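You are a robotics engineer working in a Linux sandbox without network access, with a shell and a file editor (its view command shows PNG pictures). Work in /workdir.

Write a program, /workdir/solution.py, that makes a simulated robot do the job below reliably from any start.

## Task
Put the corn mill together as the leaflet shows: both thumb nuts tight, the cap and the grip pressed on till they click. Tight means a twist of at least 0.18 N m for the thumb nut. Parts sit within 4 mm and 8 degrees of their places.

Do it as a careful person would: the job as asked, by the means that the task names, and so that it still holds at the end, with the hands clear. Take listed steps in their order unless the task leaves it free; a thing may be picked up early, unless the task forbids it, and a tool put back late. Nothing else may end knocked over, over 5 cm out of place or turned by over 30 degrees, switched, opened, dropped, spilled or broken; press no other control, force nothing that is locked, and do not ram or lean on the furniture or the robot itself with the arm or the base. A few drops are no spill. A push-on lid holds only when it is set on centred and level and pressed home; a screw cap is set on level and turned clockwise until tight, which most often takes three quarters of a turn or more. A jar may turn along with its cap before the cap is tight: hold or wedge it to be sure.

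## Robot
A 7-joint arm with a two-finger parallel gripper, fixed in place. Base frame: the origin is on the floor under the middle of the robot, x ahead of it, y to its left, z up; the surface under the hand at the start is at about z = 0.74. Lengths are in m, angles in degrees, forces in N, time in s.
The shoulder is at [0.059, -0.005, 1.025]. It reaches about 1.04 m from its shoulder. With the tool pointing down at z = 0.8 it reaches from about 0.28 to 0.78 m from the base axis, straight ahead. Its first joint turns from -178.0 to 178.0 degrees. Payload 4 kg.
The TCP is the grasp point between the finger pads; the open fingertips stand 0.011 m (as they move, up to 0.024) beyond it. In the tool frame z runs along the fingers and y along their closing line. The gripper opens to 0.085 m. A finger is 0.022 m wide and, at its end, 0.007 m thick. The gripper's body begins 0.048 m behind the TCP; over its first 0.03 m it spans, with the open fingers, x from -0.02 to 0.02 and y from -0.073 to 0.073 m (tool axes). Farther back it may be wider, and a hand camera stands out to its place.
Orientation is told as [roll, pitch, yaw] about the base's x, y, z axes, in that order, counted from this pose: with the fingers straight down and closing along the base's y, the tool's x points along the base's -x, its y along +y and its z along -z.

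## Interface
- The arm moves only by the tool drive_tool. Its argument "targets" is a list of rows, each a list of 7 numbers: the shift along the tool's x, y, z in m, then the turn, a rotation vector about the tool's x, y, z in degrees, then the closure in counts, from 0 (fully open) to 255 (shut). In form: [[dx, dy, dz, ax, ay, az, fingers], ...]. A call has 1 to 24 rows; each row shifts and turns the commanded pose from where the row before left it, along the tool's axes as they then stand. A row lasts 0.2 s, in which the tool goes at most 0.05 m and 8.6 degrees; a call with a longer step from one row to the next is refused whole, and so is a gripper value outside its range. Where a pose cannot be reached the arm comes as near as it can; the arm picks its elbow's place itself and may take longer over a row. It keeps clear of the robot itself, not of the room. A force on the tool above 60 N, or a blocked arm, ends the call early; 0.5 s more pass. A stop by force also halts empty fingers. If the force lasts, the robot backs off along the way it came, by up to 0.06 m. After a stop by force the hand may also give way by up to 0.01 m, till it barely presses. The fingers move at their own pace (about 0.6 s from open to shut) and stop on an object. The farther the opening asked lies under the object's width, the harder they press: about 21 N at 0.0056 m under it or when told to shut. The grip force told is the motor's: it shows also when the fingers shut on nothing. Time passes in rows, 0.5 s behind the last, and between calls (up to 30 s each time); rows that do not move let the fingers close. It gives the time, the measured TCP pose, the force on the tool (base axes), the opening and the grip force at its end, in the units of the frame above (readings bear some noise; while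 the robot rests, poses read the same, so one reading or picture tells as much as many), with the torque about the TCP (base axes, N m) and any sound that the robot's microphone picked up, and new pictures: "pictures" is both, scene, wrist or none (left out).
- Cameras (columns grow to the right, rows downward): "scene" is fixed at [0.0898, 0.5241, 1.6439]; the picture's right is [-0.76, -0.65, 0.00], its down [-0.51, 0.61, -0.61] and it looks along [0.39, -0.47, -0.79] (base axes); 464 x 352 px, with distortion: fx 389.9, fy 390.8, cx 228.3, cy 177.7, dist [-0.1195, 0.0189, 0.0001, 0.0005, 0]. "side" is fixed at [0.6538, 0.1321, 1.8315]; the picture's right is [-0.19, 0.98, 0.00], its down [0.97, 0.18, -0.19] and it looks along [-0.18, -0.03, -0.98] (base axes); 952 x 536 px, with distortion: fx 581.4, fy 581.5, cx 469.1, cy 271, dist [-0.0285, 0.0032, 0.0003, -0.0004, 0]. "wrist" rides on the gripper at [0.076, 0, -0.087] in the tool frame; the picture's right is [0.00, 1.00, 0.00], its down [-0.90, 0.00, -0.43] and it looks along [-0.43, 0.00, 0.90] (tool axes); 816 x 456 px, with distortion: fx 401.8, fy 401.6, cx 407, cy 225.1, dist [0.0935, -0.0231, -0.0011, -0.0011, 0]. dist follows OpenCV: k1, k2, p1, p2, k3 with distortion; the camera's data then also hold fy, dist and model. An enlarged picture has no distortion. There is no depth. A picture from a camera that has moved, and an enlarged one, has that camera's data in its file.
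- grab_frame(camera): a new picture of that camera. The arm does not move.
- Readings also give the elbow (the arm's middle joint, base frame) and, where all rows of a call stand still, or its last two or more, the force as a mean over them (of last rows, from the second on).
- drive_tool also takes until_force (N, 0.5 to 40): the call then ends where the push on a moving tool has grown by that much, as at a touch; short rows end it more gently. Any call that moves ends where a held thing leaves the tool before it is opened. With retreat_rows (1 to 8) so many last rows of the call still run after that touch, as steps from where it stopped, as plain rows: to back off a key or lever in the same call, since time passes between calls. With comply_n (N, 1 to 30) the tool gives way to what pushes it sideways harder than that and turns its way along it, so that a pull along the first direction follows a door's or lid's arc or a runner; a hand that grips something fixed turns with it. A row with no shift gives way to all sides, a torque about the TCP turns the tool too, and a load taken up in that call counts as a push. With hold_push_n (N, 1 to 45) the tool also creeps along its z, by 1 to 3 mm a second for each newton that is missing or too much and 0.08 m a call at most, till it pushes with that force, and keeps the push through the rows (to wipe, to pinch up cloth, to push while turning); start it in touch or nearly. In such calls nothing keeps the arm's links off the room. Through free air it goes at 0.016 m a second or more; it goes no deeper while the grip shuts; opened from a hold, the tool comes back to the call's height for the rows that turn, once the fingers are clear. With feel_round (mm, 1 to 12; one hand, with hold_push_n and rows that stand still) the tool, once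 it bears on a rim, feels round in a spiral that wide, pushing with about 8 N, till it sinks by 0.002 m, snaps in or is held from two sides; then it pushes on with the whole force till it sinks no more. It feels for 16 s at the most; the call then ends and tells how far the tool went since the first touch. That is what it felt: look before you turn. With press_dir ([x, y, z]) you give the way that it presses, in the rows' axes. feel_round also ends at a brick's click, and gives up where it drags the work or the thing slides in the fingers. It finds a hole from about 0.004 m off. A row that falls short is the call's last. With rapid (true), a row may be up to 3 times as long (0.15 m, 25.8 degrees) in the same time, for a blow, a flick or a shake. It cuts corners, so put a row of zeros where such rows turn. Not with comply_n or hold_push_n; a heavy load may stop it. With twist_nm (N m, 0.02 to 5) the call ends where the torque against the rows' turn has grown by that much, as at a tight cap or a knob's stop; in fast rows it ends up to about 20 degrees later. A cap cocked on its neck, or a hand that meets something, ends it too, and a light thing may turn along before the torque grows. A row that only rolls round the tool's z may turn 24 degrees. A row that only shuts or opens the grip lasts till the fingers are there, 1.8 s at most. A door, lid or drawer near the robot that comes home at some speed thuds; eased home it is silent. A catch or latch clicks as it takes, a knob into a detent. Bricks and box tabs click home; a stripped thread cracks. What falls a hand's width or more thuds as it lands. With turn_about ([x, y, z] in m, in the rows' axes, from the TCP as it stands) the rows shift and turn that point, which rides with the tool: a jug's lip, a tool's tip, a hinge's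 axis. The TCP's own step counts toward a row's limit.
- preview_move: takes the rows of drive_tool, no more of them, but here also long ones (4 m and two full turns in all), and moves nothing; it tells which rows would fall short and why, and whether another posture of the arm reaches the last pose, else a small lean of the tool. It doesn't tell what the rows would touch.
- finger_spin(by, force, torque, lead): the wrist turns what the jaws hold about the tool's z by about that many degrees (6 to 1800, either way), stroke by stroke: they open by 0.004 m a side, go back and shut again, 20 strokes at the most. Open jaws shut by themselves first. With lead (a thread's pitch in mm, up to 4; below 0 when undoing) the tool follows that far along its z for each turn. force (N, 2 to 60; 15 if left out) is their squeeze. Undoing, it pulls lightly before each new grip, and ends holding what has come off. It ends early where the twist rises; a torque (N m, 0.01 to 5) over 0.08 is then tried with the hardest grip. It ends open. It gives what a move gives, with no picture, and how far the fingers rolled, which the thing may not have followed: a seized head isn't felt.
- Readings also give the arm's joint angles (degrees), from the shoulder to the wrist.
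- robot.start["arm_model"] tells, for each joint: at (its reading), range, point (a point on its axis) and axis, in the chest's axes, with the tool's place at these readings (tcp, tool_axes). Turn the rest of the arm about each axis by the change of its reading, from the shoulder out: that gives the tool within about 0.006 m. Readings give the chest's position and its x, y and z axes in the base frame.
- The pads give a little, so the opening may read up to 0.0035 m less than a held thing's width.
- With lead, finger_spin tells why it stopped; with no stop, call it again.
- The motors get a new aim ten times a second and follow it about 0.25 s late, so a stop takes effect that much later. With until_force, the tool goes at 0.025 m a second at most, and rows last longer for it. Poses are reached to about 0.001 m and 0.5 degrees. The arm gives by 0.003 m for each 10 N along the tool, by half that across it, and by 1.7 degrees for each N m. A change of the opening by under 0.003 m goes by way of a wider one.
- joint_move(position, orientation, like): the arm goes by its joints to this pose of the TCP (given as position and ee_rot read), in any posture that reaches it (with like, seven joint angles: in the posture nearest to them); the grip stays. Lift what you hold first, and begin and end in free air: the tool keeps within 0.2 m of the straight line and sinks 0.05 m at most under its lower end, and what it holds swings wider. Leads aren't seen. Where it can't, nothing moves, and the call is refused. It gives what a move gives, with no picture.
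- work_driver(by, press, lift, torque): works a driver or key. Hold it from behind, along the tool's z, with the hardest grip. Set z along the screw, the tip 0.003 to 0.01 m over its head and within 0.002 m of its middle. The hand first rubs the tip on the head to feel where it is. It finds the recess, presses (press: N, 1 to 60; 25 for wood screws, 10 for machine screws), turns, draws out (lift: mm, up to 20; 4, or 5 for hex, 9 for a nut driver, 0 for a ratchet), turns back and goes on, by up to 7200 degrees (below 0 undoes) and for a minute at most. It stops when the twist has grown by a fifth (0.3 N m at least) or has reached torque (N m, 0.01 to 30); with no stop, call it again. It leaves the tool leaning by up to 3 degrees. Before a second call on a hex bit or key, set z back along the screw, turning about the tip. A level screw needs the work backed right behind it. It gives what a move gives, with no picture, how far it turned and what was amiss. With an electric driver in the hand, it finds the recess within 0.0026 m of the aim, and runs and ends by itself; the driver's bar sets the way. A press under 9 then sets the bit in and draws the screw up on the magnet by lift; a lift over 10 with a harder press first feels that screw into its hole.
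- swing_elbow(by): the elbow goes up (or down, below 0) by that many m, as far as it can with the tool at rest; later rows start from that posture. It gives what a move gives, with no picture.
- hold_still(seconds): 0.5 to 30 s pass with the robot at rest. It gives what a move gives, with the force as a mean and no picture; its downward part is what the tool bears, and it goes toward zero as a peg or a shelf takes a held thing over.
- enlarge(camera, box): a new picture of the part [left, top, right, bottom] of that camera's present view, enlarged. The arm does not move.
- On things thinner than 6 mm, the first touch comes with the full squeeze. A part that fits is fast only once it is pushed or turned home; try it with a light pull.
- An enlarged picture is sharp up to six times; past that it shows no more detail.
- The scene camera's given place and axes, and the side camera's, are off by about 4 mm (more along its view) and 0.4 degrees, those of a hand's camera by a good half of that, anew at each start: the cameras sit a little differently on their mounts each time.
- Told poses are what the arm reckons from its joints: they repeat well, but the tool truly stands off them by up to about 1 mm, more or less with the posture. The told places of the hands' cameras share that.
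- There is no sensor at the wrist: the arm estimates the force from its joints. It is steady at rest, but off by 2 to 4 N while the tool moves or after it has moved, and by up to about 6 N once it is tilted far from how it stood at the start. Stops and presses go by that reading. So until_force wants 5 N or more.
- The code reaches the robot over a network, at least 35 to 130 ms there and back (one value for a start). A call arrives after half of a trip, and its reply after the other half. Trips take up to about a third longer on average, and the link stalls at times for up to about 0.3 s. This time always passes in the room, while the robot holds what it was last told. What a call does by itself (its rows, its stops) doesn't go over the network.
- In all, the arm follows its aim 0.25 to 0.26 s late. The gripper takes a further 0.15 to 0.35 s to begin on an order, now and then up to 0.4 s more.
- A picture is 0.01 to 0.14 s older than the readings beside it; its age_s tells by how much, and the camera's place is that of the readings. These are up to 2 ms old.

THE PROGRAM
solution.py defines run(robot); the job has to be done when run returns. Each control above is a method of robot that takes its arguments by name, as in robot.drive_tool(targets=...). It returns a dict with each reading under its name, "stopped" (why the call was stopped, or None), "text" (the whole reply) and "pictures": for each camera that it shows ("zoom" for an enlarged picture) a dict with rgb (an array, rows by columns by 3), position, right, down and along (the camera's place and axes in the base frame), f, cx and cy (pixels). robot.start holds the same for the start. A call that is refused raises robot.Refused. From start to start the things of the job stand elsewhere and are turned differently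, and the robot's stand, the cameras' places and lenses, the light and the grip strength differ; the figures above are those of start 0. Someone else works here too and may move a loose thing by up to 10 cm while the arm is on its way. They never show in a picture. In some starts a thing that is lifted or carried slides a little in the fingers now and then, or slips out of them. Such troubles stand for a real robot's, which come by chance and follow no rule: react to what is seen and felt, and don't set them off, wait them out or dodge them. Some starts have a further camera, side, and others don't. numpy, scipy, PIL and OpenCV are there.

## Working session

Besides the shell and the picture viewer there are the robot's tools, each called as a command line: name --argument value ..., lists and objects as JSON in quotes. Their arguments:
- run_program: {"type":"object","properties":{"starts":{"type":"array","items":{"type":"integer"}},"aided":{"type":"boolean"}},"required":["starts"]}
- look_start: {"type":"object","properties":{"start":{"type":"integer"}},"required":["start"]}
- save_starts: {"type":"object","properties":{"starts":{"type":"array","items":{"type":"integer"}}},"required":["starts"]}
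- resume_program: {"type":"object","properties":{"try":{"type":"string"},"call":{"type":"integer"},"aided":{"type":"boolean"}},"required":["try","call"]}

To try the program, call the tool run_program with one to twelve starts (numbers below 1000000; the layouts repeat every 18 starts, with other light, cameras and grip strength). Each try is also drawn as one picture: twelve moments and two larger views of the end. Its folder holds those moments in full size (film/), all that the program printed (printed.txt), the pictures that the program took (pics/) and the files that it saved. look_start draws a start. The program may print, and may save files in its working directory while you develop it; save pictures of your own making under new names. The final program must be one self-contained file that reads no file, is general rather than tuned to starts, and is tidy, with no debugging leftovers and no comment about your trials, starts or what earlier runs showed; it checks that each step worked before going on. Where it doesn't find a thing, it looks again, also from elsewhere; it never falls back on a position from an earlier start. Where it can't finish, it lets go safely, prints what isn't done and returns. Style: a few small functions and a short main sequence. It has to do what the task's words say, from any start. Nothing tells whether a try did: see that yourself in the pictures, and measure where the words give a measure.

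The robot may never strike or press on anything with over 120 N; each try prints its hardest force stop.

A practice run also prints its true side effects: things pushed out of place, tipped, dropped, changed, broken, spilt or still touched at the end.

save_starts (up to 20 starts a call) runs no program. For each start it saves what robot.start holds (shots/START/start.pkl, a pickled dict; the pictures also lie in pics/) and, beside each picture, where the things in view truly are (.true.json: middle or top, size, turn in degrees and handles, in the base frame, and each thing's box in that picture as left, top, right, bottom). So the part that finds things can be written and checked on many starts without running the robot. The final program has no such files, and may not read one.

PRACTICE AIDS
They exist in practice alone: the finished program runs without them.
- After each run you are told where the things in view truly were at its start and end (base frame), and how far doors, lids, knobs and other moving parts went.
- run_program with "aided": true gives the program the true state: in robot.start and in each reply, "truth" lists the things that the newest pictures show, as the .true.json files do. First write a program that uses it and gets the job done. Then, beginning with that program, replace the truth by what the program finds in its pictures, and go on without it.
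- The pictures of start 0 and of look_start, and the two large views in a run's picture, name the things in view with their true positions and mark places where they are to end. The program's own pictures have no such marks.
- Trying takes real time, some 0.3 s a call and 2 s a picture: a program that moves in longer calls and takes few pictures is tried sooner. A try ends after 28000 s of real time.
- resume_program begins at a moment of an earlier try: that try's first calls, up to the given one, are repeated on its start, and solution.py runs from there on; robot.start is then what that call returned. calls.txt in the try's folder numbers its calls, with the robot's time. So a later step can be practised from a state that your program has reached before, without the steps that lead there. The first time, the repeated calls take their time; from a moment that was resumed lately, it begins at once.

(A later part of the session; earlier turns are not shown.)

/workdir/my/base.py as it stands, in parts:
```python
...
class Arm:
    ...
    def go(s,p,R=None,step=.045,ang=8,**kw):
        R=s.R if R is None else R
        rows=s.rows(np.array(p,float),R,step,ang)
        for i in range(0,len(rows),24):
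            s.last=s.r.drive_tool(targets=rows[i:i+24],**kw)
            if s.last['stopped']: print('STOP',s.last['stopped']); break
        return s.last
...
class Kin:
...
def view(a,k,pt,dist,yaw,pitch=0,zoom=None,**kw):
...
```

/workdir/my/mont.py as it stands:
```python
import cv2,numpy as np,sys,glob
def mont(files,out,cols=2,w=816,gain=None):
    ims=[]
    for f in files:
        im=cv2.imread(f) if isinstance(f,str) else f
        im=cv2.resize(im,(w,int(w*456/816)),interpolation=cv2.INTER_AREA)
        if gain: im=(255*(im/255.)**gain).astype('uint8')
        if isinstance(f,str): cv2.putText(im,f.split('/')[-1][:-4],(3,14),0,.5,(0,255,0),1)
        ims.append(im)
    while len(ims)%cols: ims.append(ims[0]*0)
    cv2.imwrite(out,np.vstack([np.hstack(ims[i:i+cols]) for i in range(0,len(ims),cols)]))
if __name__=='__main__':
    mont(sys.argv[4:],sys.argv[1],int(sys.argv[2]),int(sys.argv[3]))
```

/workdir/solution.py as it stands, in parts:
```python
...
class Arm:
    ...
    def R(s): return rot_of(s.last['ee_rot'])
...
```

View /workdir/my/m.png

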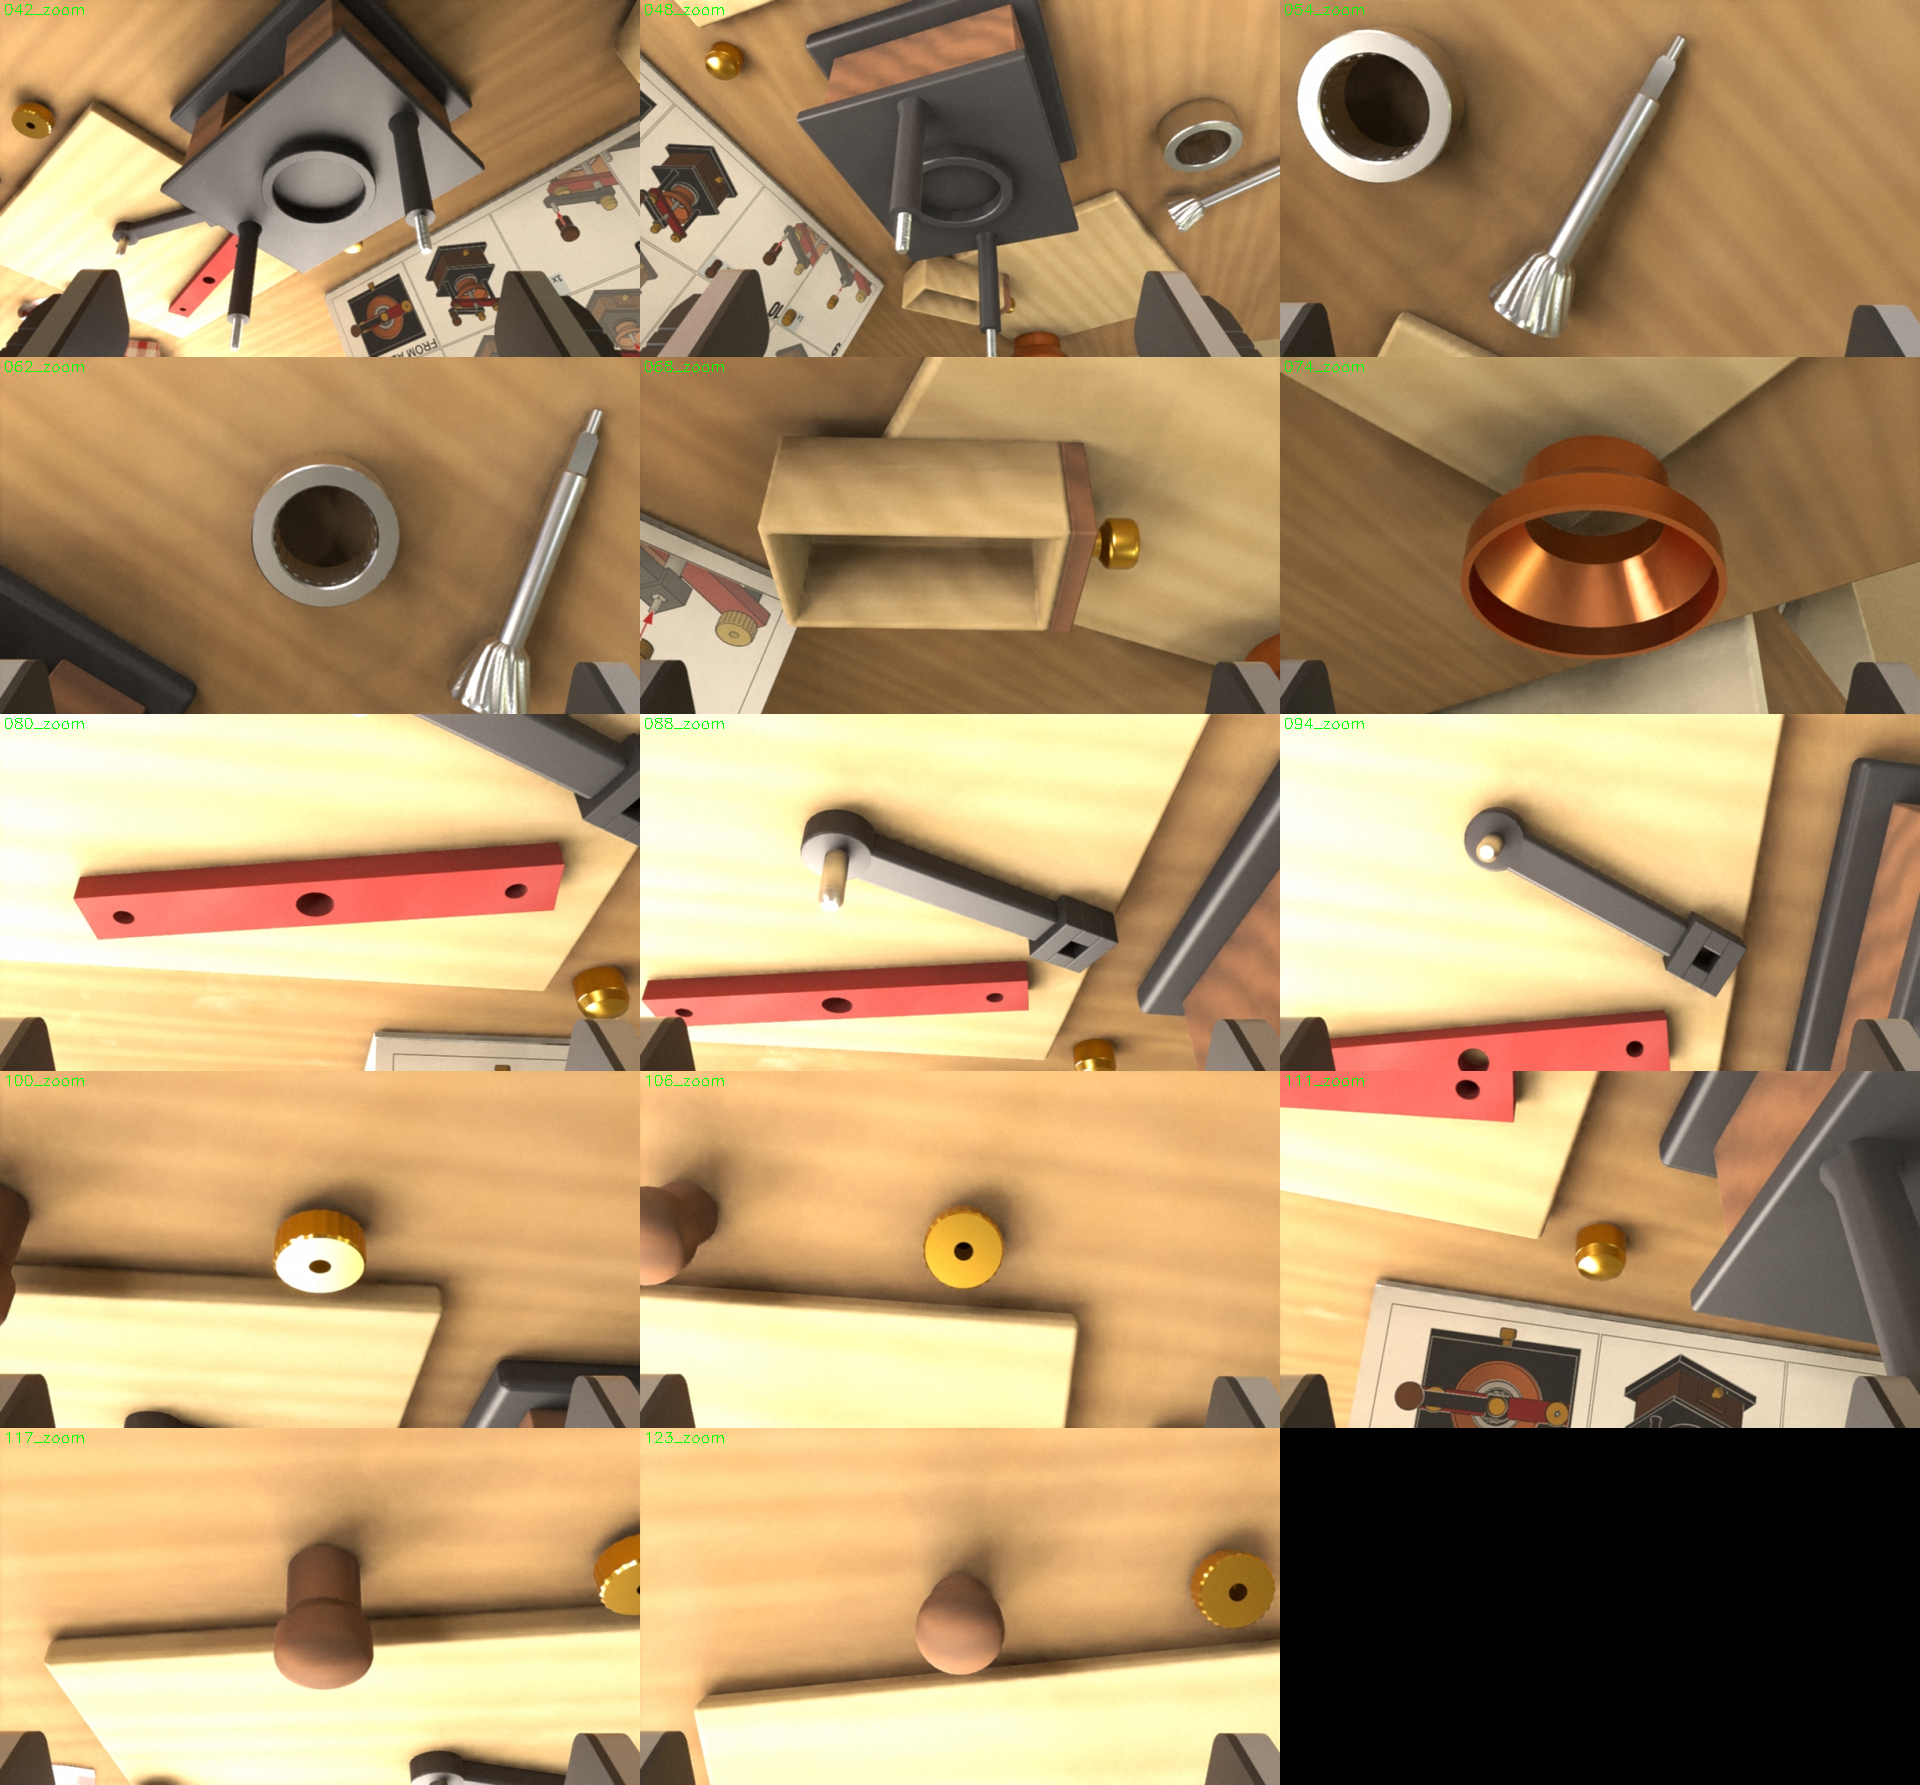

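```bash
cd /workdir; mkdir -p src; cat > src/10_geom.py <<'E'
# ---------------------------------------------------------------- poses

X, Y, Z = np.eye(3)
MM = 1e-3


def unit(v):
    return v / (np.linalg.norm(v, axis=-1, keepdims=True) + 1e-12)


def turn(axis, degrees):
    return cv2.Rodrigues(unit(np.asarray(axis, float)) * np.radians(degrees))[0]


def rotvec(R):
    return Rotation.from_matrix(R).as_rotvec()


def angle_of(R):
    return np.degrees(np.arccos(np.clip((np.trace(R[:3, :3]) - 1) / 2, -1, 1)))


def between(a, b):
    return np.degrees(np.arccos(np.clip(unit(a) @ unit(b), -1, 1)))


def swing(a, b):
    """The shortest rotation that takes direction a to direction b."""
    axis = np.cross(a, b)
    if np.linalg.norm(axis) < 1e-9:
        axis = np.cross(a, X if abs(a[0]) < 0.9 else Y)
    return turn(axis, between(a, b))


def pose(p=(0, 0, 0), R=np.eye(3)):
    T = np.eye(4)
    T[:3, :3], T[:3, 3] = R, p
    return T


def inverse(T):
    return pose(-T[:3, :3].T @ T[:3, 3], T[:3, :3].T)


def apply(T, points):
    return points @ T[:3, :3].T + T[:3, 3]


def shifted(T, by):
    return pose(T[:3, 3] + by, T[:3, :3])


def heading(v):
    return np.degrees(np.arctan2(v[1], v[0]))


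def tilt_of(T):
    return between(T[:3, 2], Z)


def wrap(degrees, period=360):
    return (degrees + period / 2) % period - period / 2


# ---------------------------------------------------------------- solids (given in mm)

class Box:
    def __init__(self, x0, x1, y0, y1, z0, z1):
        self.low, self.high = np.array([x0, y0, z0]) * MM, np.array([x1, y1, z1]) * MM

    def distance(self, points):
        d = np.abs(points - (self.low + self.high) / 2) - (self.high - self.low) / 2
        return np.linalg.norm(np.maximum(d, 0), axis=-1) + np.minimum(d.max(-1), 0)

    def edges(self, gap):
        """Rows of: point, tangent, the normals of the two faces, crease flag, length."""
        rows, axes = [], np.eye(3)
        for i, a, b in itertools.product(range(3), (-1, 1), (-1, 1)):
            j, k, size = (i + 1) % 3, (i + 2) % 3, self.high - self.low
            count = int(size[i] / gap + 0.73) or 1
            middle = (self.low + self.high + a * size * axes[j] + b * size * axes[k]) / 2
            for s in (np.arange(count) + 0.5) / count - 0.5:
                rows.append([*(middle + s * size * axes[i]), *axes[i], *(a * axes[j]), *(b * axes[k]), 1,
                             size[i] / count])
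        return np.array(rows)


class Lathe:
    """A turned solid; its (radius, height) outline runs counter-clockwise."""

    def __init__(self, outline, x=0, y=0, R=np.eye(3), z=0):
        self.outline, self.T = np.array(outline, float) * MM, pose(np.array([x, y, z]) * MM, R)
        r, (z0, z1) = self.outline[:, 0].max(), (self.outline[:, 1].min(), self.outline[:, 1].max())
        corners = apply(self.T, np.array(list(itertools.product((-r, r), (-r, r), (z0, z1)))))
        self.low, self.high = corners.min(0), corners.max(0)

    def distance(self, points):
        local = apply(inverse(self.T), points)
        r, z = np.hypot(local[..., 0], local[..., 1]), local[..., 2]
        square, inside = np.full(r.shape, np.inf), np.zeros(r.shape, bool)
        for (r0, z0), (r1, z1) in zip(self.outline, np.roll(self.outline, -1, 0)):
            if r0 or r1:
                t = np.clip(((r - r0) * (r1 - r0) + (z - z0) * (z1 - z0)) / ((r1 - r0) ** 2 + (z1 - z0) ** 2), 0, 1)
                square = np.minimum(square, (r - r0 - t * (r1 - r0)) ** 2 + (z - z0 - t * (z1 - z0)) ** 2)
                if z0 != z1:
                    inside ^= ((z0 > z) != (z1 > z)) & (r < r0 + (z - z0) * (r1 - r0) / (z1 - z0))
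        return np.sqrt(square) * np.where(inside, -1, 1)

    def edges(self, gap):
        along = np.roll(self.outline, -1, 0) - self.outline
        normals, rows = unit(along[:, ::-1] * [1, -1]), []

        def spun(v, a):
            return np.stack([v[0] * np.cos(a), v[0] * np.sin(a), v[1] + 0 * a], 1)

        for i, (corner, step) in enumerate(zip(self.outline, along)):
            if corner[0]:
                count = max(12, int(2 * np.pi * corner[0] / gap))
                a = np.arange(count) * 2 * np.pi / count
                rows.append(np.c_[spun(corner, a), spun((1, 0), a + np.pi / 2), spun(normals[i - 1], a),
                                  spun(normals[i], a), np.full(count, normals[i - 1] @ normals[i] < 0.76),
                                  np.full(count, 2 * np.pi * corner[0] / count)])
            if abs(normals[i, 0]) > 0.05 and corner[0] + abs(step[0]):
                count, a = int(np.linalg.norm(step) / gap + 0.73) or 1, np.radians(np.arange(0, 360, 9))
                for s in (np.arange(count) + 0.5) / count:
                    rows.append(np.c_[spun(corner + s * step, a), spun(unit(step), a),
                                      spun(normals[i], a - np.radians(4.5)), spun(normals[i], a + np.radians(4.5)),
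                                      0 * a, 0 * a + np.linalg.norm(step) / count])
        rows = np.vstack(rows)
        rows[:, :12] = (rows[:, :12].reshape(-1, 4, 3) @ self.T[:3, :3].T).reshape(-1, 12)
        rows[:, :3] += self.T[:3, 3]
        return rows


def rod(radius, z0, z1, **place):
    return Lathe([(0, z0), (radius, z0), (radius, z1), (0, z1)], **place)


def tube(inner, outer, z0, z1):
    return Lathe([(inner, z0), (outer, z0), (outer, z1), (inner, z1)])


def hole(radius, x, z, side):
    """The edge rows of a round hole in a face that looks up (side 1) or down (side -1)."""
    a = np.radians(np.arange(0, 360, 20))
    c, s, o = np.cos(a), np.sin(a), np.zeros(len(a))
    return np.c_[(x + radius * c) * MM, radius * s * MM, o + z * MM, -s, c, o, o, o, o + side, o, o, o + side,
                 o + 1, o + 2 * np.pi * radius * MM / len(a)]


class Shape:
    """A union of solids, with samples of the edges that can show in a picture."""

    def __init__(self, solids, marks=(), gap=1.5):
        self.solids, self.marks, self.gap = solids, list(marks), gap * MM
        self.low = np.min([s.low for s in solids], 0)
        self.high = np.max([s.high for s in solids], 0)
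        self.middle, self.radius = (self.low + self.high) / 2, np.linalg.norm(self.high - self.low) / 2

    def distance(self, points):
        return np.min([s.distance(points) for s in self.solids], 0)

    @functools.cached_property
    def edges(self):
        rows = np.vstack([s.edges(self.gap) for s in self.solids])
        free = [self.distance(rows[:, :3] + 0.4 * MM * rows[:, k:k + 3]) > 0.2 * MM for k in (6, 9)]
        return np.vstack([rows[free[0] & free[1]], *self.marks])

    def hides(self, points, eye):
        """Which of the points (in this shape's frame) lie behind the shape as seen from the eye."""
        ray = unit(eye - points)
        t0, t1 = (self.low - points) / (ray + 1e-12), (self.high - points) / (ray + 1e-12)
        at = np.maximum(np.minimum(t0, t1).max(1), 0.8 * MM)
        end = np.minimum(np.maximum(t0, t1).min(1), np.linalg.norm(eye - points, axis=1))
        hidden, live = np.zeros(len(points), bool), np.flatnonzero(at < end)
        while len(live):
            d = self.distance(points[live, None] + (at[live, None] + np.arange(8) * 1.5 * MM)[..., None] * ray[live, None])
            hidden[live] = d.min(1) < -0.15 * MM
            at[live] += 12 * MM + np.maximum(d[:, -1] - 1.5 * MM, 0)
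            live = live[~hidden[live] & (at[live] < end[live])]
        return hidden

    def outline(self, eye):
        """The edge rows that show from an eye given in this shape's frame."""
        rows = self.edges
        ray = unit(eye - rows[:, :3])
        a, b = (ray * rows[:, 6:9]).sum(1), (ray * rows[:, 9:12]).sum(1)
        rows = rows[((a > 0) != (b > 0)) | ((rows[:, 12] > 0) & (np.maximum(a, b) > 0))]
        return rows[~self.hides(rows[:, :3], eye)]
E
cat > src/00_head.py <<'E'
"""Puts the corn mill together."""
import functools
import itertools

import cv2
import numpy as np
from scipy.spatial.transform import Rotation


E
cat > my/dev.py <<'E'
import sys,glob,json,os,time,pickle
for f in sorted(glob.glob('/workdir/src/[0-8]*.py')):
    exec(compile(open(f).read(),f,'exec'))
sys.path.insert(0,'/workdir/my')
from mont import mont
def loadpic(path):
    path=path.replace('.png','').replace('.json','')
    d=json.load(open(path+'.json')); d['rgb']=cv2.imread(path+'.png')[:,:,::-1].copy()
    return d
E
cat runs/005_start9/pics/006_zoom.json; echo; cat runs/005_start9/pics/005_wrist.json; ls runs/005_start9/pics | grep true | head -3; stat -c '%y %n' runs/005_start9/pics/006_zoom.png runs/005_start9/pics/123_zoom.png runs/005_start9/solution.py runs/005_start9/film.png
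```

```text
{"position": [0.6117, -0.019, 1.1497], "right": [0.0008, -1.0, -0.0012], "down": [-1.0, -0.0008, 0.0081], "along": [-0.0081, 0.0012, -1.0], "f": 645.0, "cx": 407.2, "cy": 226.9, "age_s": 0.032}
{"position": [0.6117, -0.019, 1.1497], "right": [0.0008, -1.0, -0.0012], "down": [-1.0, -0.0008, 0.0081], "along": [-0.0081, 0.0012, -1.0], "f": 401.8, "cx": 407.0, "cy": 225.1, "fy": 401.6, "dist": [0.0935, -0.0231, -0.0011, -0.0011, 0], "model": "radial", "age_s": 0.029}1970-01-01 00:00:00.000000000 +0000 runs/005_start9/pics/006_zoom.png
1970-01-01 00:00:00.000000000 +0000 runs/005_start9/pics/123_zoom.png
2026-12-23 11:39:01.246580797 +0000 runs/005_start9/solution.py
1970-01-01 00:00:00.000000000 +0000 runs/005_start9/film.png
```

```bash
cd /workdir; cat > src/30_fit.py <<'E'
# ---------------------------------------------------------------- fitting shapes to pictures

class View:
    """An undistorted picture with its camera; mount is the shared correction of the camera's told pose."""

    def __init__(self, picture, mount, covers=()):
        right, down, along = (np.array(picture[k], float) for k in ("right", "down", "along"))
        R = Rotation.from_matrix(np.stack([right, down, along], 1)).as_matrix()
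        self.told, self.mount, self.covers = pose(picture["position"], R), mount, list(covers)
        self.rgb, self.f, self.centre = picture["rgb"], picture["f"], np.array([picture["cx"], picture["cy"]])
        self.size, self.slopes = np.array(self.rgb.shape[1::-1]), {}

    @property
    def T(self):
        return self.told @ self.mount

    def project(self, points):
        local = apply(inverse(self.T), points)
        depth = np.maximum(local[..., 2], 1e-3)
        return local[..., :2] / depth[..., None] * self.f + self.centre, depth

    def on_level(self, pixels, z):
        ray = np.concatenate([(np.asarray(pixels) - self.centre) / self.f, np.ones(np.shape(pixels)[:-1] + (1,))], -1)
        ray, eye = ray @ self.T[:3, :3].T, self.T[:3, 3]
        return eye + ray * ((z - eye[2]) / np.minimum(ray[..., 2:], -0.05))

    def shows(self, points, others=(), margin=3):
        pixels, _ = self.project(points)
        seen = ((pixels > margin) & (pixels < self.size - 1 - margin)).all(1)
        for shape, T in [*self.covers, *others]:
            back, index = inverse(T), np.flatnonzero(seen)
            seen[index] = ~shape.hides(apply(back, points[index]), apply(back, self.T[:3, 3]))
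        return seen

    def slope(self, pixels, blur):
        """The colour's slopes along columns and rows at the pixels, per width of the blur."""
        if blur not in self.slopes:
            soft = cv2.GaussianBlur(np.log(self.rgb.astype(np.float32) + 25), (0, 0), blur)
            self.slopes[blur] = [cv2.Sobel(soft, -1, *d, ksize=3, scale=np.hypot(blur, 0.9) / 8) for d in ((1, 0), (0, 1))]
        return [sample(g, pixels) for g in self.slopes[blur]]


def sample(image, pixels):
    flat = pixels.reshape(-1, 2).astype(np.float32)
    padded = np.resize(flat, (len(flat) // 512 + 1, 512, 2))
    values = cv2.remap(image, padded, None, cv2.INTER_LINEAR, borderMode=cv2.BORDER_REPLICATE)
    return values.reshape(-1, *image.shape[2:])[:len(flat)].reshape(pixels.shape[:-1] + image.shape[2:])


def edge_strength(view, pixels, normal, blur):
    gx, gy = view.slope(pixels, blur)
    nx, ny = normal[..., :1], normal[..., 1:]
    across, along = np.linalg.norm(gx * nx + gy * ny, axis=-1), np.linalg.norm(gy * nx - gx * ny, axis=-1)
    clean = np.maximum(across - 1.5 * along, 0)
    return across, clean ** 2 / (clean ** 2 + 0.03 ** 2)


def projected_edges(view, rows, T):
    pixels, depth = view.project(apply(T, rows[:, :3]))
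    step = view.project(apply(T, rows[:, :3] + rows[:, 3:6] * MM))[0] - pixels
    weight = rows[:, 13] / MM * np.minimum(np.linalg.norm(step, axis=1) * depth / view.f / MM, 1)
    return pixels, unit(step[:, ::-1] * [1, -1]), depth, weight


class Matches:
    """The picture's edges that lie across from each visible edge sample of a posed shape."""

    def __init__(self, view, shape, T, reach, others=()):
        rows = shape.outline(apply(inverse(T), view.T[:3, 3]))
        whole = projected_edges(view, rows, T)[3].sum()
        self.view, self.rows = view, rows[view.shows(apply(T, rows[:, :3]), others)]
        self.pixels, self.normal, depth, self.weight = projected_edges(view, self.rows, T)
        self.share = self.weight.sum() / max(whole, 1e-9)
        self.scale = view.project(apply(T, shape.middle))[1] / view.f
        span = max(2.5 * reach / self.scale, 3)
        blur = 0.8 * 2 ** int(np.clip(np.log2(span / 7), 0, 2))
        steps = np.arange(-int(span / blur) - 1, int(span / blur) + 2) * blur
        normal = self.normal[:, None]
        raw, good = edge_strength(view, self.pixels[:, None] + steps[:, None] * normal, normal, blur)
        a, b, c = raw[:, :-2], raw[:, 1:-1], raw[:, 2:]
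        self.strength = good[:, 1:-1] * ((b > a) & (b >= c)) * (b / (raw.max(1, keepdims=True) + 1e-6)) ** 0.3
        self.offset = steps[1:-1] + blur * np.clip((c - a) / np.maximum(4 * b - 2 * a - 2 * c, 1e-6), -0.5, 0.5)

    def pull(self, T, width):
        """For each sample: how far (m) its edge lies off, and how sure that is."""
        moved = ((self.view.project(apply(T, self.rows[:, :3]))[0] - self.pixels) * self.normal).sum(1)
        off = (self.offset - moved[:, None]) * self.scale
        chance = self.strength * np.exp(-0.5 * (off / max(width, 0.8 * self.scale)) ** 2)
        total = chance.sum(1)
        return (chance * off).sum(1) / (total + 1e-9), total / (total + 0.15), chance.max(1, initial=0)

    def directions(self, T):
        """World points, and the unit moves of them that shift the samples across their edges."""
        points = apply(T, self.rows[:, :3])
        local = apply(inverse(self.view.T), points)
        across = np.c_[self.normal, -(self.normal * local[:, :2]).sum(1) / local[:, 2]]
        return points, (across * (self.view.f * self.scale / local[:, 2:])) @ self.view.T[:3, :3].T


def spread(shift, degrees):
    return np.r_[np.broadcast_to(shift, 3) * MM, np.radians(np.broadcast_to(degrees, 3))]


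def nudge(x):
    return pose(x[:3], cv2.Rodrigues(x[3:])[0])


def fit(shape, start, views, loose, reaches=(3, 1.5, 0.7, 0.4), others=(), axes=np.eye(3), mount=None):
    """Moves a shape from the start pose till its edges lie on those of the pictures.

    loose is the expected error of the start pose along and about the axes; with mount, the same for the
    camera's mounting, which is then corrected too. Returns the pose and the share of edges that match."""
    frame = pose(apply(start, shape.middle), axes)
    T, x = start, np.zeros(12)
    stiff = np.diag(1 / np.r_[loose, np.full(6, 1e-7) if mount is None else mount] ** 2)
    mounted = views[0].mount.copy()
    for reach in np.array(reaches) * MM:
        found = [Matches(view, shape, T, reach, others) for view in views]
        for width in reach * np.array([1.0, 1.0, 0.8, 0.7, 0.6]):
            H, g = stiff.copy(), -stiff @ x
            for m in found:
                off, sure, _ = m.pull(T, width)
                (points, across), eye = m.directions(T), m.view.T
                J = np.c_[across @ axes, np.cross(points - apply(T, shape.middle), across) @ axes,
                          -across @ eye[:3, :3], -np.cross(points - eye[:3, 3], across) @ eye[:3, :3]]
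                w = m.weight * sure / (12 * max(width, 0.8 * m.scale) ** 2)
                H, g = H + J.T @ (J * w[:, None]), g + J.T @ (w * off)
            x = x + 1.3 * np.linalg.solve(H, g)
            T = frame @ nudge(x[:6]) @ inverse(frame) @ start
            if mount is not None:
                views[0].mount[:] = mounted @ nudge(x[6:])
    weights = sum(m.weight.sum() for m in found)
    matched = sum(m.weight @ m.pull(T, 0.5 * MM)[2] for m in found)
    return T, matched / max(weights, 1e-9) * min(1, max(m.share for m in found) / 0.2)


E
cat > my/params.py <<'E'
# parametric shapes for measuring
def body_s(p):
    s=[Box(-p['bx'],p['bx'],-p['by'],p['by'],0,p['bz']),Box(-p['px'],p['px'],-p['py'],p['py'],p['pz0'],p['pz1']),
       Box(-p['wx'],-p['ox'],-p['wy'],p['wy2'],p['bz'],p['pz0']),Box(p['ox'],p['wx'],-p['wy'],p['wy2'],p['bz'],p['pz0']),
       Box(-p['ox'],p['ox'],-p['wy'],p['wy2'],p['oz'],p['pz0']),Box(-p['ox'],p['ox'],p['wy2']-12,p['wy2'],p['bz'],p['oz']),
       tube(p['si'],p['so'],p['pz1'],p['sz'])]
    for k in (-1,1):
        s+=[rod(p['pr'],p['pz1'],p['qz'],x=k*p['qx']),rod(p['tr'],p['qz'],p['tz'],x=k*p['qx'])]
    return Shape(s,gap=2.5)
body_p=dict(bx=85,by=75,bz=12,px=83,py=67,pz0=72,pz1=80,wx=72,wy=55,wy2=55,ox=29,oz=54,si=29,so=36,sz=90,pr=8,qz=151,qx=70,tr=3.5,tz=171)
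def draw(view,shape,T,others=(),im=None,col=(0,255,0),up=1):
    im=cv2.resize(view.rgb[:,:,::-1],None,fx=up,fy=up,interpolation=cv2.INTER_CUBIC) if im is None else im
    m=Matches(view,shape,T,.5*MM,others)
    if len(m.rows):
        q=m.pull(T,.5*MM)[2]
        for p,g in zip((m.pixels+.5)*up-.5,q):
            cv2.circle(im,tuple((p*16).round().astype(int).tolist()),14,col if g>.3 else (255,0,255),-1,cv2.LINE_AA,4)
    return im
def measure(make,p,T,views,keys,loose,reaches=(3,2,1.5,1,1,.7,.5,.4,.4),pervw=0.3,others=(),ps=3):
    p=dict(p); p0=dict(p); offs=[np.zeros(3) for v in views]; base=[v.told.copy() for v in views]
    for reach in reaches:
        sh=make(p); T,sc=fit(sh,T,views,loose,(reach,),others)
        def raw(p):
            s=make(p); return np.vstack([q.edges(s.gap) for q in s.solids]+s.marks)
        r0=raw(p); D=[]
        for k in keys:
            for e in (1e-4,-1e-4):
                r1=raw({**p,k:p[k]+e})
                if r1.shape==r0.shape: D.append((r1[:,:3]-r0[:,:3])/e/MM); break
            else: D.append(r0[:,:3]*0)
        D=np.array(D); idx={r.tobytes():i for i,r in enumerate(r0)}
        n=len(keys); N=n+6+3*len(views); H=np.diag(np.r_[np.ones(n)/(ps*MM)**2,1/loose**2,np.ones(3*len(views))/(pervw*MM)**2])
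        g=np.r_[[-(p[k]-p0[k])*MM/(ps*MM)**2 for k in keys],np.zeros(6),-np.concatenate(offs)/(pervw*MM)**2]
        for vi,v in enumerate(views):
            m=Matches(v,sh,T,reach*MM,others)
            off,sure,_=m.pull(T,reach*MM*.8); pts,ac=m.directions(T)
            ii=[idx[r.tobytes()] for r in m.rows]
            J=np.zeros((len(ii),N)); J[:,:n]=np.einsum('kij,ij->ik',D[:,ii]@T[:3,:3].T,ac); J[:,n:n+3]=ac; J[:,n+3:n+6]=np.cross(pts-apply(T,sh.middle),ac); J[:,n+6+3*vi:n+9+3*vi]=-ac
            w=m.weight*sure/(12*(reach*MM)**2); H+=J.T@(J*w[:,None]); g+=J.T@(w*off)
        x=np.linalg.solve(H,g)
        for k,d in zip(keys,x): p[k]+=d/MM
        fr=pose(apply(T,sh.middle)); T=fr@nudge(x[n:n+6])@inverse(fr)@T
        for vi,v in enumerate(views):
            offs[vi]+=x[n+6+3*vi:n+9+3*vi]; v.told=shifted(base[vi],offs[vi])
    sd=np.sqrt(np.diag(np.linalg.inv(H)))/MM
    print('score %.2f'%sc,' '.join(f'{k}={p[k]:.1f}({s:.1f})' for k,s in zip(keys,sd)),'T',T[:3,3].round(4),round(heading(T[:3,0]),1),round(tilt_of(T),1))
    return p,T,np.array(offs)/MM
E
cat > my/t1.py <<'E'
exec(open('/workdir/my/dev.py').read()); exec(open('/workdir/my/params.py').read())
mount=np.eye(4)
views=[View(loadpic(f'runs/005_start9/pics/{i:03d}_zoom'),mount) for i in (6,12,18,24,30,36,42,48)]
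T=pose([0.61,-0.019,0.74],turn(Z,-90)); p=body_p
t=time.time()
for it in range(3):
    T,sc=fit(body_s(p),T,views,spread([5,5,.01],[.01,.01,2]),(3,2,1) if it==0 else (1,.7),mount=spread(2,.3)); print(sc,mount[:3,3]/MM,np.degrees(rotvec(mount[:3,:3])),time.time()-t)
    p,T,offs=measure(body_s,p,T,views,[k for k in p if k not in ('tz',)],spread([5,5,.01],[.01,.01,2]),reaches=(4,3,3,2,2,1.5,1,1,.7) if it==0 else (1,.7,.5),pervw=.05 if it<2 else .5)
print(offs.round(1))
mont([draw(v,body_s(p),T) for v in [views[i] for i in (1,5,6,7)]],'my/m.png')
E
python3 my/t1.py
```

```text
0.4862744023513608 [ 0.4249075  -8.12622198  1.83706157] [-0.95274783  0.36811131 -0.60575763] 0.8346211910247803
score 0.62 bx=85.1(0.1) by=75.2(0.1) bz=10.8(0.3) px=82.7(0.1) py=66.5(0.1) pz0=72.3(0.2) pz1=80.8(0.1) wx=70.4(0.3) wy=60.6(0.2) wy2=60.5(0.6) ox=30.0(0.3) oz=54.0(0.5) si=29.7(0.1) so=36.4(0.1) sz=90.1(0.1) pr=6.9(0.1) qz=151.0(0.2) qx=69.4(0.1) tr=1.9(0.1) T [ 0.6096 -0.0178  0.74  ] -89.9 0.0
0.626823004652078 [-0.06457495 -7.32394369  1.6369564 ] [-0.83423231  0.45822684 -0.66309943] 9.13474416732788
score 0.64 bx=85.3(0.1) by=75.2(0.1) bz=11.1(0.2) px=82.6(0.0) py=66.4(0.0) pz0=72.4(0.1) pz1=81.1(0.1) wx=70.3(0.2) wy=60.7(0.2) wy2=60.8(0.4) ox=30.1(0.2) oz=54.4(0.4) si=29.7(0.1) so=36.4(0.1) sz=90.4(0.1) pr=7.0(0.0) qz=151.2(0.2) qx=69.4(0.1) tr=2.0(0.1) T [ 0.6096 -0.0178  0.74  ] -89.9 0.0
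0.6469489434586537 [-0.18221002 -6.41581485  1.49012905] [-0.6961081   0.47882669 -0.66154826] 12.29482388496399
score 0.68 bx=85.2(0.1) by=75.1(0.1) bz=11.3(0.3) px=82.6(0.1) py=66.4(0.1) pz0=72.8(0.2) pz1=81.6(0.2) wx=70.4(0.2) wy=60.6(0.2) wy2=60.8(0.4) ox=30.2(0.2) oz=54.6(0.4) si=29.6(0.1) so=36.4(0.1) sz=90.8(0.2) pr=7.0(0.0) qz=151.7(0.2) qx=69.3(0.1) tr=2.0(0.1) T [ 0.6097 -0.0179  0.74  ] -89.9 0.0
[[-0.9  0.  -0.1]
 [-0.1  0.1  0.4]
 [ 0.1  0.2 -0.2]
 [ 0.2 -0.3  0.1]
 [ 0.2  0.2  0.2]
 [ 0.1 -0.2  0.1]
 [ 0.1 -0.   0.1]
 [ 0.2  0.1 -0.2]]
```

View /workdir/my/m.png

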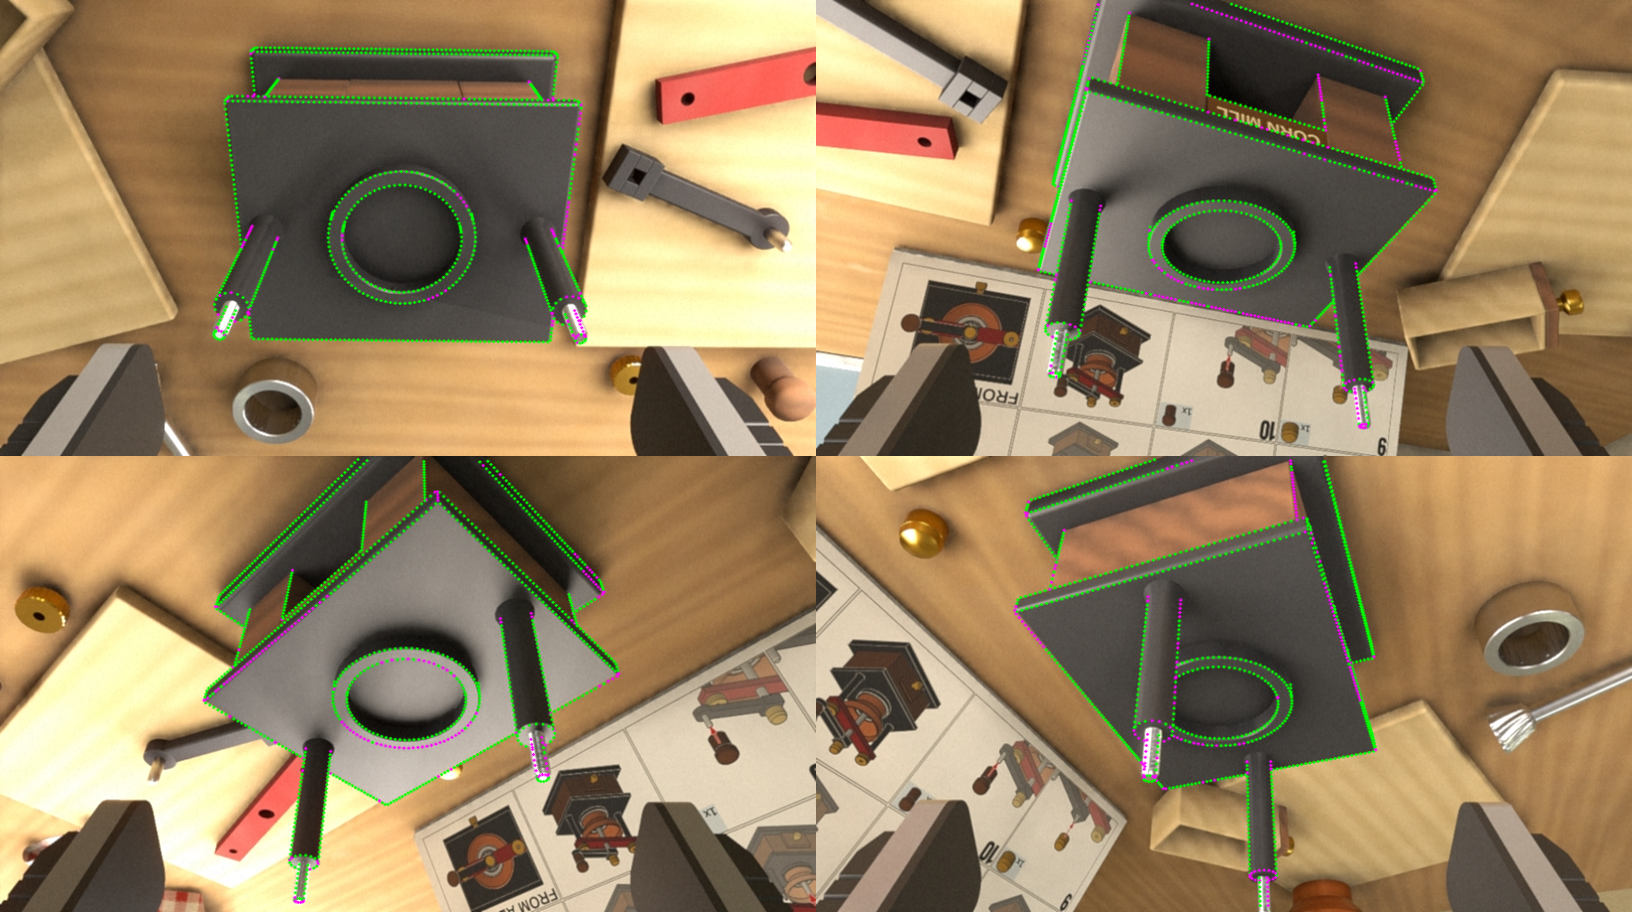

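```bash
cd /workdir; cat my/base.py > solution.py; cat >> solution.py <<'E'
def run(robot):
    a=Arm(robot); k=Kin(robot.start)
    t0=time.time()
    view(a,k,[0.40,0.0,0.74],0.33,170,25)
    print('real',time.time()-t0)
    for g in (0,64,128,192,224,255):
        a.grip=g; t0=time.time()
        a.last=robot.drive_tool(targets=[[0]*6+[g]]); t1=time.time()
        r=robot.enlarge(camera='wrist',box=[0,0,816,456] if g==0 else [204,228,612,456]); t2=time.time()
        print(g,a.last['t'],a.last['width'],a.last['grip_force'],a.last['position'],'real',t1-t0,t2-t1,r['text'],r['pictures']['zoom']['f'],r['pictures']['zoom']['position'])
    r=robot.enlarge(camera='wrist',box=[307,228,507,428]); print(r['pictures']['zoom']['rgb'].shape,r['text'])
    # does a call start from the commanded or the measured pose?
    a.go([0.38,-0.02,0.85],down(170))
    for i in range(3):
        a.last=robot.drive_tool(targets=[[0]*6+[255]]); print('still',a.last['t'],a.last['position'],a.last['ee_rot'],a.last['force'])
    for i in range(4):
        a.last=robot.drive_tool(targets=[[0.0003,0,0,0,0,.2,255]]); print('step',a.last['t'],a.last['position'],a.last['ee_rot'],a.last['force'])
    for i in range(3):
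        a.go([0.38,-0.02,0.79],down(170)); print('go',a.last['t'],a.last['position'],a.last['ee_rot'],a.last['force'])
    a.last=robot.drive_tool(targets=[[0,0,.003,0,0,0,255]]*20,until_force=6); print(a.last['text']); print([k for k in a.last])
    for i in range(2):
        a.last=robot.drive_tool(targets=[[0]*6+[255]]*2); print('still',a.last['t'],a.last['position'],a.last['ee_rot'],a.last['force'])
    for i in range(4):
        a.last=robot.drive_tool(targets=[[0,0,.001,0,0,0,255]]); print('push',a.last['t'],a.last['position'],a.last['ee_rot'],a.last['force'])
    a.last=robot.drive_tool(targets=[[0]*6+[255]]*5,hold_push_n=20); print(a.last['text'])
    a.last=robot.drive_tool(targets=[[0]*6+[255]]*2); print('still',a.last['t'],a.last['position'],a.last['ee_rot'],a.last['force'])
    a.go([0.38,-0.02,0.79],down(170)); print('go',a.last['t'],a.last['position'],a.last['ee_rot'],a.last['force'])
    for g in (0,128,192):
        a.grip=g; a.last=robot.drive_tool(targets=[[0]*6+[g]])
        a.last=robot.drive_tool(targets=[[0,0,.003,0,0,0,g]]*20,until_force=6); print('touch',g,a.last['width'],a.last['position'],a.last['force'],a.last['stopped'])
        a.go([0.38,-0.02,0.79],down(170))
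    print(robot.preview_move(targets=[[0,0,0,0,0,200,0],[-.5,0,0,0,0,0,0]])['text'])
    # push the mill
    a.grip=255; a.go([0.38,-0.02,0.98],down(180)); a.go([0.61,-0.14,0.98],down(180)); a.go([0.61,-0.14,0.83],down(180))
    a.last=robot.drive_tool(targets=[[0,-.003,0,0,0,0,255]]*15,until_force=30); print(a.last['text']); print(a.last.get('truth'))
    a.go([0.61,-0.14,0.83],down(180)); a.go([0.61,-0.14,0.98],down(180))
E
```

```text
(no output)
```

run_program --starts '[12]'

```text
start 12: the program ran to its end; ended at 69 s after 54 calls; force stops 0; side effects: none; picture: runs/006_start12/film.png
truly, at the start (base frame, m): mill body middle [0.548, 0.101, 0.825], turned -145.0 degrees; meal drawer middle [0.444, 0.384, 0.76], turned -171.0 degrees; burr ring middle [0.721, 0.145, 0.753], turned -67.0 degrees; burr spindle middle [0.55, 0.471, 0.815], turned -154.0 degrees; copper hopper middle [0.653, 0.347, 0.778], turned 104.0 degrees; bridge bar middle [0.735, -0.093, 0.757], turned -94.0 degrees; mill crank middle [0.642, -0.213, 0.767], turned -77.0 degrees; thumb nut middle [0.46, -0.205, 0.747], turned 119.0 degrees; thumb nut middle [0.475, -0.053, 0.747], turned -121.0 degrees; spindle cap middle [0.522, -0.325, 0.749], turned 118.0 degrees; crank grip middle [0.457, -0.101, 0.761], turned 10.0 degrees; hopper board middle [0.615, 0.379, 0.746], turned -91.0 degrees
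truly, at the end (base frame, m): mill body middle [0.548, 0.101, 0.825], turned -145.0 degrees; meal drawer middle [0.444, 0.384, 0.76], turned -171.0 degrees; burr ring middle [0.721, 0.145, 0.753], turned -67.0 degrees; burr spindle middle [0.55, 0.471, 0.815], turned -154.0 degrees; copper hopper middle [0.653, 0.347, 0.778], turned 104.0 degrees; bridge bar middle [0.735, -0.093, 0.757], turned -94.0 degrees; mill crank middle [0.642, -0.213, 0.767], turned -77.0 degrees; thumb nut middle [0.46, -0.205, 0.747], turned 119.0 degrees; thumb nut middle [0.475, -0.053, 0.747], turned -121.0 degrees; spindle cap middle [0.522, -0.325, 0.749], turned 118.0 degrees; crank grip middle [0.457, -0.101, 0.761], turned 10.0 degrees; crank board middle [0.615, -0.16, 0.746], turned -90.0 degrees; checked napkin middle [0.69, -0.402, 0.758], its own corners [[0.743, -0.369, 0.741], [0.776, -0.425, 0.763], [0.693, -0.465, 0.741], [0.596, -0.306, 0.741]], 24% lying open; mill leaflet middle [0.886, 0.092, 0.873], turned -89.0 degrees
ee_rot', 'force', 'wrist_torque', 'width', 'grip_force', 'joint angles', 'elbow', "joints allow a turn about the tool's z of", 'chest position', 'chest axes', 'stopped in row 11', 'pictures']
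still 33.5 [0.3801, -0.0197, 0.7638] [-0.2, -0.4, 169.9] [-0.1, -0.5, 0.7]
still 34.5 [0.3801, -0.0197, 0.7638] [-0.2, -0.4, 169.9] [0.2, -0.3, 0.6]
push 35.3 [0.3801, -0.0197, 0.7637] [-0.2, -0.3, 169.9] [-0.1, -0.5, 3.1]
push 36.1 [0.3801, -0.0197, 0.7637] [-0.2, -0.3, 169.9] [-0.8, -0.1, 5.8]
push 36.9 [0.38, -0.0197, 0.7637] [-0.2, -0.2, 169.9] [-1.3, -0.2, 8.2]
push 37.7 [0.38, -0.0197, 0.7637] [-0.2, -0.2, 169.9] [-1.6, -0.3, 10.8]
t: 39.3
position: [0.38, -0.0197, 0.7636]
ee_rot: [-0.2, -0.1, 169.9]
force: [-3.3, 0.2, 20.9]
mean force: [-3.06, 0.02, 19.03]
wrist_torque: [0.03, 0.16, 0.11]
width: 0.0
grip_force: 30.2
joint angles: [-8.3, 34.0, -5.8, 129.9, 10.7, 16.6, -16.9]
elbow: [0.292, -0.0389, 1.374]
joints allow a turn about the tool's z of: [240.0, -260.0]
chest position: [-0.0005, 0.0, 1.0249]
chest axes: [[1.0, 0.0, 0.0003], [0.0, 1.0, 0.0], [-0.0003, 0.0, 1.0]]
still 40.3 [0.38, -0.0197, 0.7636] [-0.2, -0.1, 169.9] [-3.4, 0.2, 21.1]
go 41.1 [0.3799, -0.0206, 0.7823] [-0.2, 0.0, 169.9] [0.1, -0.1, -0.1]
touch 0 0.0852 [0.3798, -0.0198, 0.7507] [0.8, 1.5, 2.6] stopped in row 13: the force on the tool changed by as much as was asked; the commanded pose now lies on the row's line, as far along as the tool got
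touch 128 0.0428 [0.3807, -0.0202, 0.7621] [-0.1, 0.1, 1.8] stopped in row 11: the force on the tool changed by as much as was asked; the commanded pose now lies on the row's line, as far along as the tool got
touch 192 0.0204 [0.3788, -0.0205, 0.7639] [1.0, 0.5, 1.4] stopped in row 10: the force on the tool changed by as much as was asked; the commanded pose now lies on the row's line, as far along as the tool got
would fall short: row 2 (row 2: joint 7 at its end (1 is at the shoulder); short by 0.091 m and 0.0 degrees; no clear posture reaches the last pose from here; it does with the tool turned by [8.0, -29.0, 0.0] degrees about the base axes)
t: 65.8
position: [0.6096, -0.0944, 0.83]
ee_rot: [0.1, 0.4, -179.8]
force: [-0.2, 0.1, 0.4]
wrist_torque: [-0.29, 0.09, 0.07]
width: 0.0
grip_force: 31.6
joint angles: [-14.4, 45.8, -8.3, 79.7, 7.4, 54.7, 4.6]
elbow: [0.3499, -0.0799, 1.319]
joints allow a turn about the tool's z of: [220.0, -200.0]
chest position: [-0.0002, 0.0, 1.0249]
chest axes: [[1.0, 0.0, 0.0], [0.0, 1.0, 0.0], [0.0, 0.0, 1.0]]
None
```

```bash
cd /workdir; head -36 runs/006_start12/printed.txt | cut -c1-250; python3 my/mont.py my/m.png 2 816 $(ls runs/006_start12/pics/*zoom.png | sed -n '1p;3p;5p;6p')
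```

```text
[0.3711 0.0051 0.959 ] [  0.  25. 170.] [  8.  -8.   0. 138.  17.  27. -32.] -> 12.3 [0.3715, 0.0052, 0.9584] [0.0, 24.9, 170.0] [-9.4, -7.4, -15.4, 137.2, 11.1, 26.3, -25.3]
real 8.87284803390503
0 13.1 0.0852 0.0 [0.3715, 0.0052, 0.9584] real 0.7775013446807861 1.086211919784546 1.02 times; it has an f, cx and cy of its own 409.2 [4.033e-01 5.000e-04 1.070e+00]
64 14.4 0.064 0.1 [0.3715, 0.0052, 0.9584] real 0.7836391925811768 0.9739036560058594 2.03 times; it has an f, cx and cy of its own 817.6 [4.033e-01 5.000e-04 1.070e+00]
128 15.9 0.042 0.0 [0.3715, 0.0052, 0.9584] real 1.2032012939453125 1.4363505840301514 2.03 times; it has an f, cx and cy of its own 817.6 [4.033e-01 4.000e-04 1.070e+00]
192 17.5 0.0211 0.0 [0.3715, 0.0052, 0.9584] real 1.4299736022949219 1.1239774227142334 2.03 times; it has an f, cx and cy of its own 817.6 [4.033e-01 5.000e-04 1.070e+00]
224 18.8 0.01 0.0 [0.3715, 0.0052, 0.9584] real 0.7733457088470459 1.1013610363006592 2.03 times; it has an f, cx and cy of its own 817.6 [4.033e-01 5.000e-04 1.070e+00]
255 19.9 0.0 30.6 [0.3715, 0.0052, 0.9584] real 1.0904686450958252 1.1387693881988525 2.03 times; it has an f, cx and cy of its own 817.6 [4.033e-01 5.000e-04 1.070e+00]
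(453, 816, 3) 2.31 times; it has an f, cx and cy of its own
still 22.3 [0.3807, -0.0199, 0.8503] [0.0, 0.4, 170.1] [-1.0, 0.8, 0.8]
still 23.1 [0.3807, -0.0199, 0.8503] [0.0, 0.4, 170.1] [-0.9, 0.5, 0.6]
still 23.9 [0.3807, -0.0199, 0.8503] [0.0, 0.4, 170.1] [-0.7, 0.5, 0.7]
step 24.7 [0.3807, -0.0199, 0.8503] [0.0, 0.4, 170.1] [-0.7, 0.5, 0.7]
step 25.5 [0.3807, -0.0198, 0.8503] [0.0, 0.4, 169.6] [-0.9, 0.5, 0.3]
step 26.3 [0.3807, -0.0199, 0.8503] [0.0, 0.4, 169.6] [-1.0, 0.4, 0.4]
step 27.1 [0.3815, -0.0202, 0.8502] [0.0, 0.3, 169.5] [-1.4, 0.4, 0.3]
go 28.1 [0.38, -0.0197, 0.7903] [0.2, -0.2, 169.5] [-0.9, 1.2, 0.8]
go 28.9 [0.3801, -0.0202, 0.7901] [-0.1, 0.3, 170.4] [-0.7, 1.3, 0.2]
go 29.8 [0.3801, -0.0199, 0.7902] [-0.2, -0.4, 169.9] [-0.5, 1.2, 0.3]
t: 32.5
position: [0.3799, -0.0197, 0.7638]
ee_rot: [-0.2, -0.4, 169.9]
force: [0.1, -0.4, 1.5]
wrist_torque: [-0.01, 0.11, 0.19]
width: 0.0
grip_force: 30.5
joint angles: [-8.5, 34.0, -6.0, 129.7, 10.6, 17.0, -16.8]
elbow: [0.292, -0.0399, 1.374]
joints allow a turn about the tool's z of: [240.0, -260.0]
chest position: [-0.0002, 0.0, 1.0249]
chest axes: [[1.0, 0.0, 0.0], [0.0, 1.0, 0.0], [0.0, 0.0, 1.0]]
stopped in row 11: the force on the tool changed by as much as was asked; the commanded pose now lies on the row's line, as far along as the tool got
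['stopped', 'text', 't', 'position', 'ee_rot', 'force', 'wrist_torque', 'width', 'grip_force', 'joint angles', 'elbow', "joints allow a turn about the tool's z of", 'chest position', 'chest axes', 'stopped in row 11', 'pictures']
still 33.5 [0.3801, -0.0197, 0.7638] [-0.2, -0.4, 169.9] [-0.1, -0.5, 0.7]
still 34.5 [0.3801, -0.0197, 0.7638] [-0.2, -0.4, 169.9] [0.2, -0.3, 0.6]
push 35.3 [0.3801, -0.0197, 0.7637] [-0.2, -0.3, 169.9] [-0.1, -0.5, 3.1]
```

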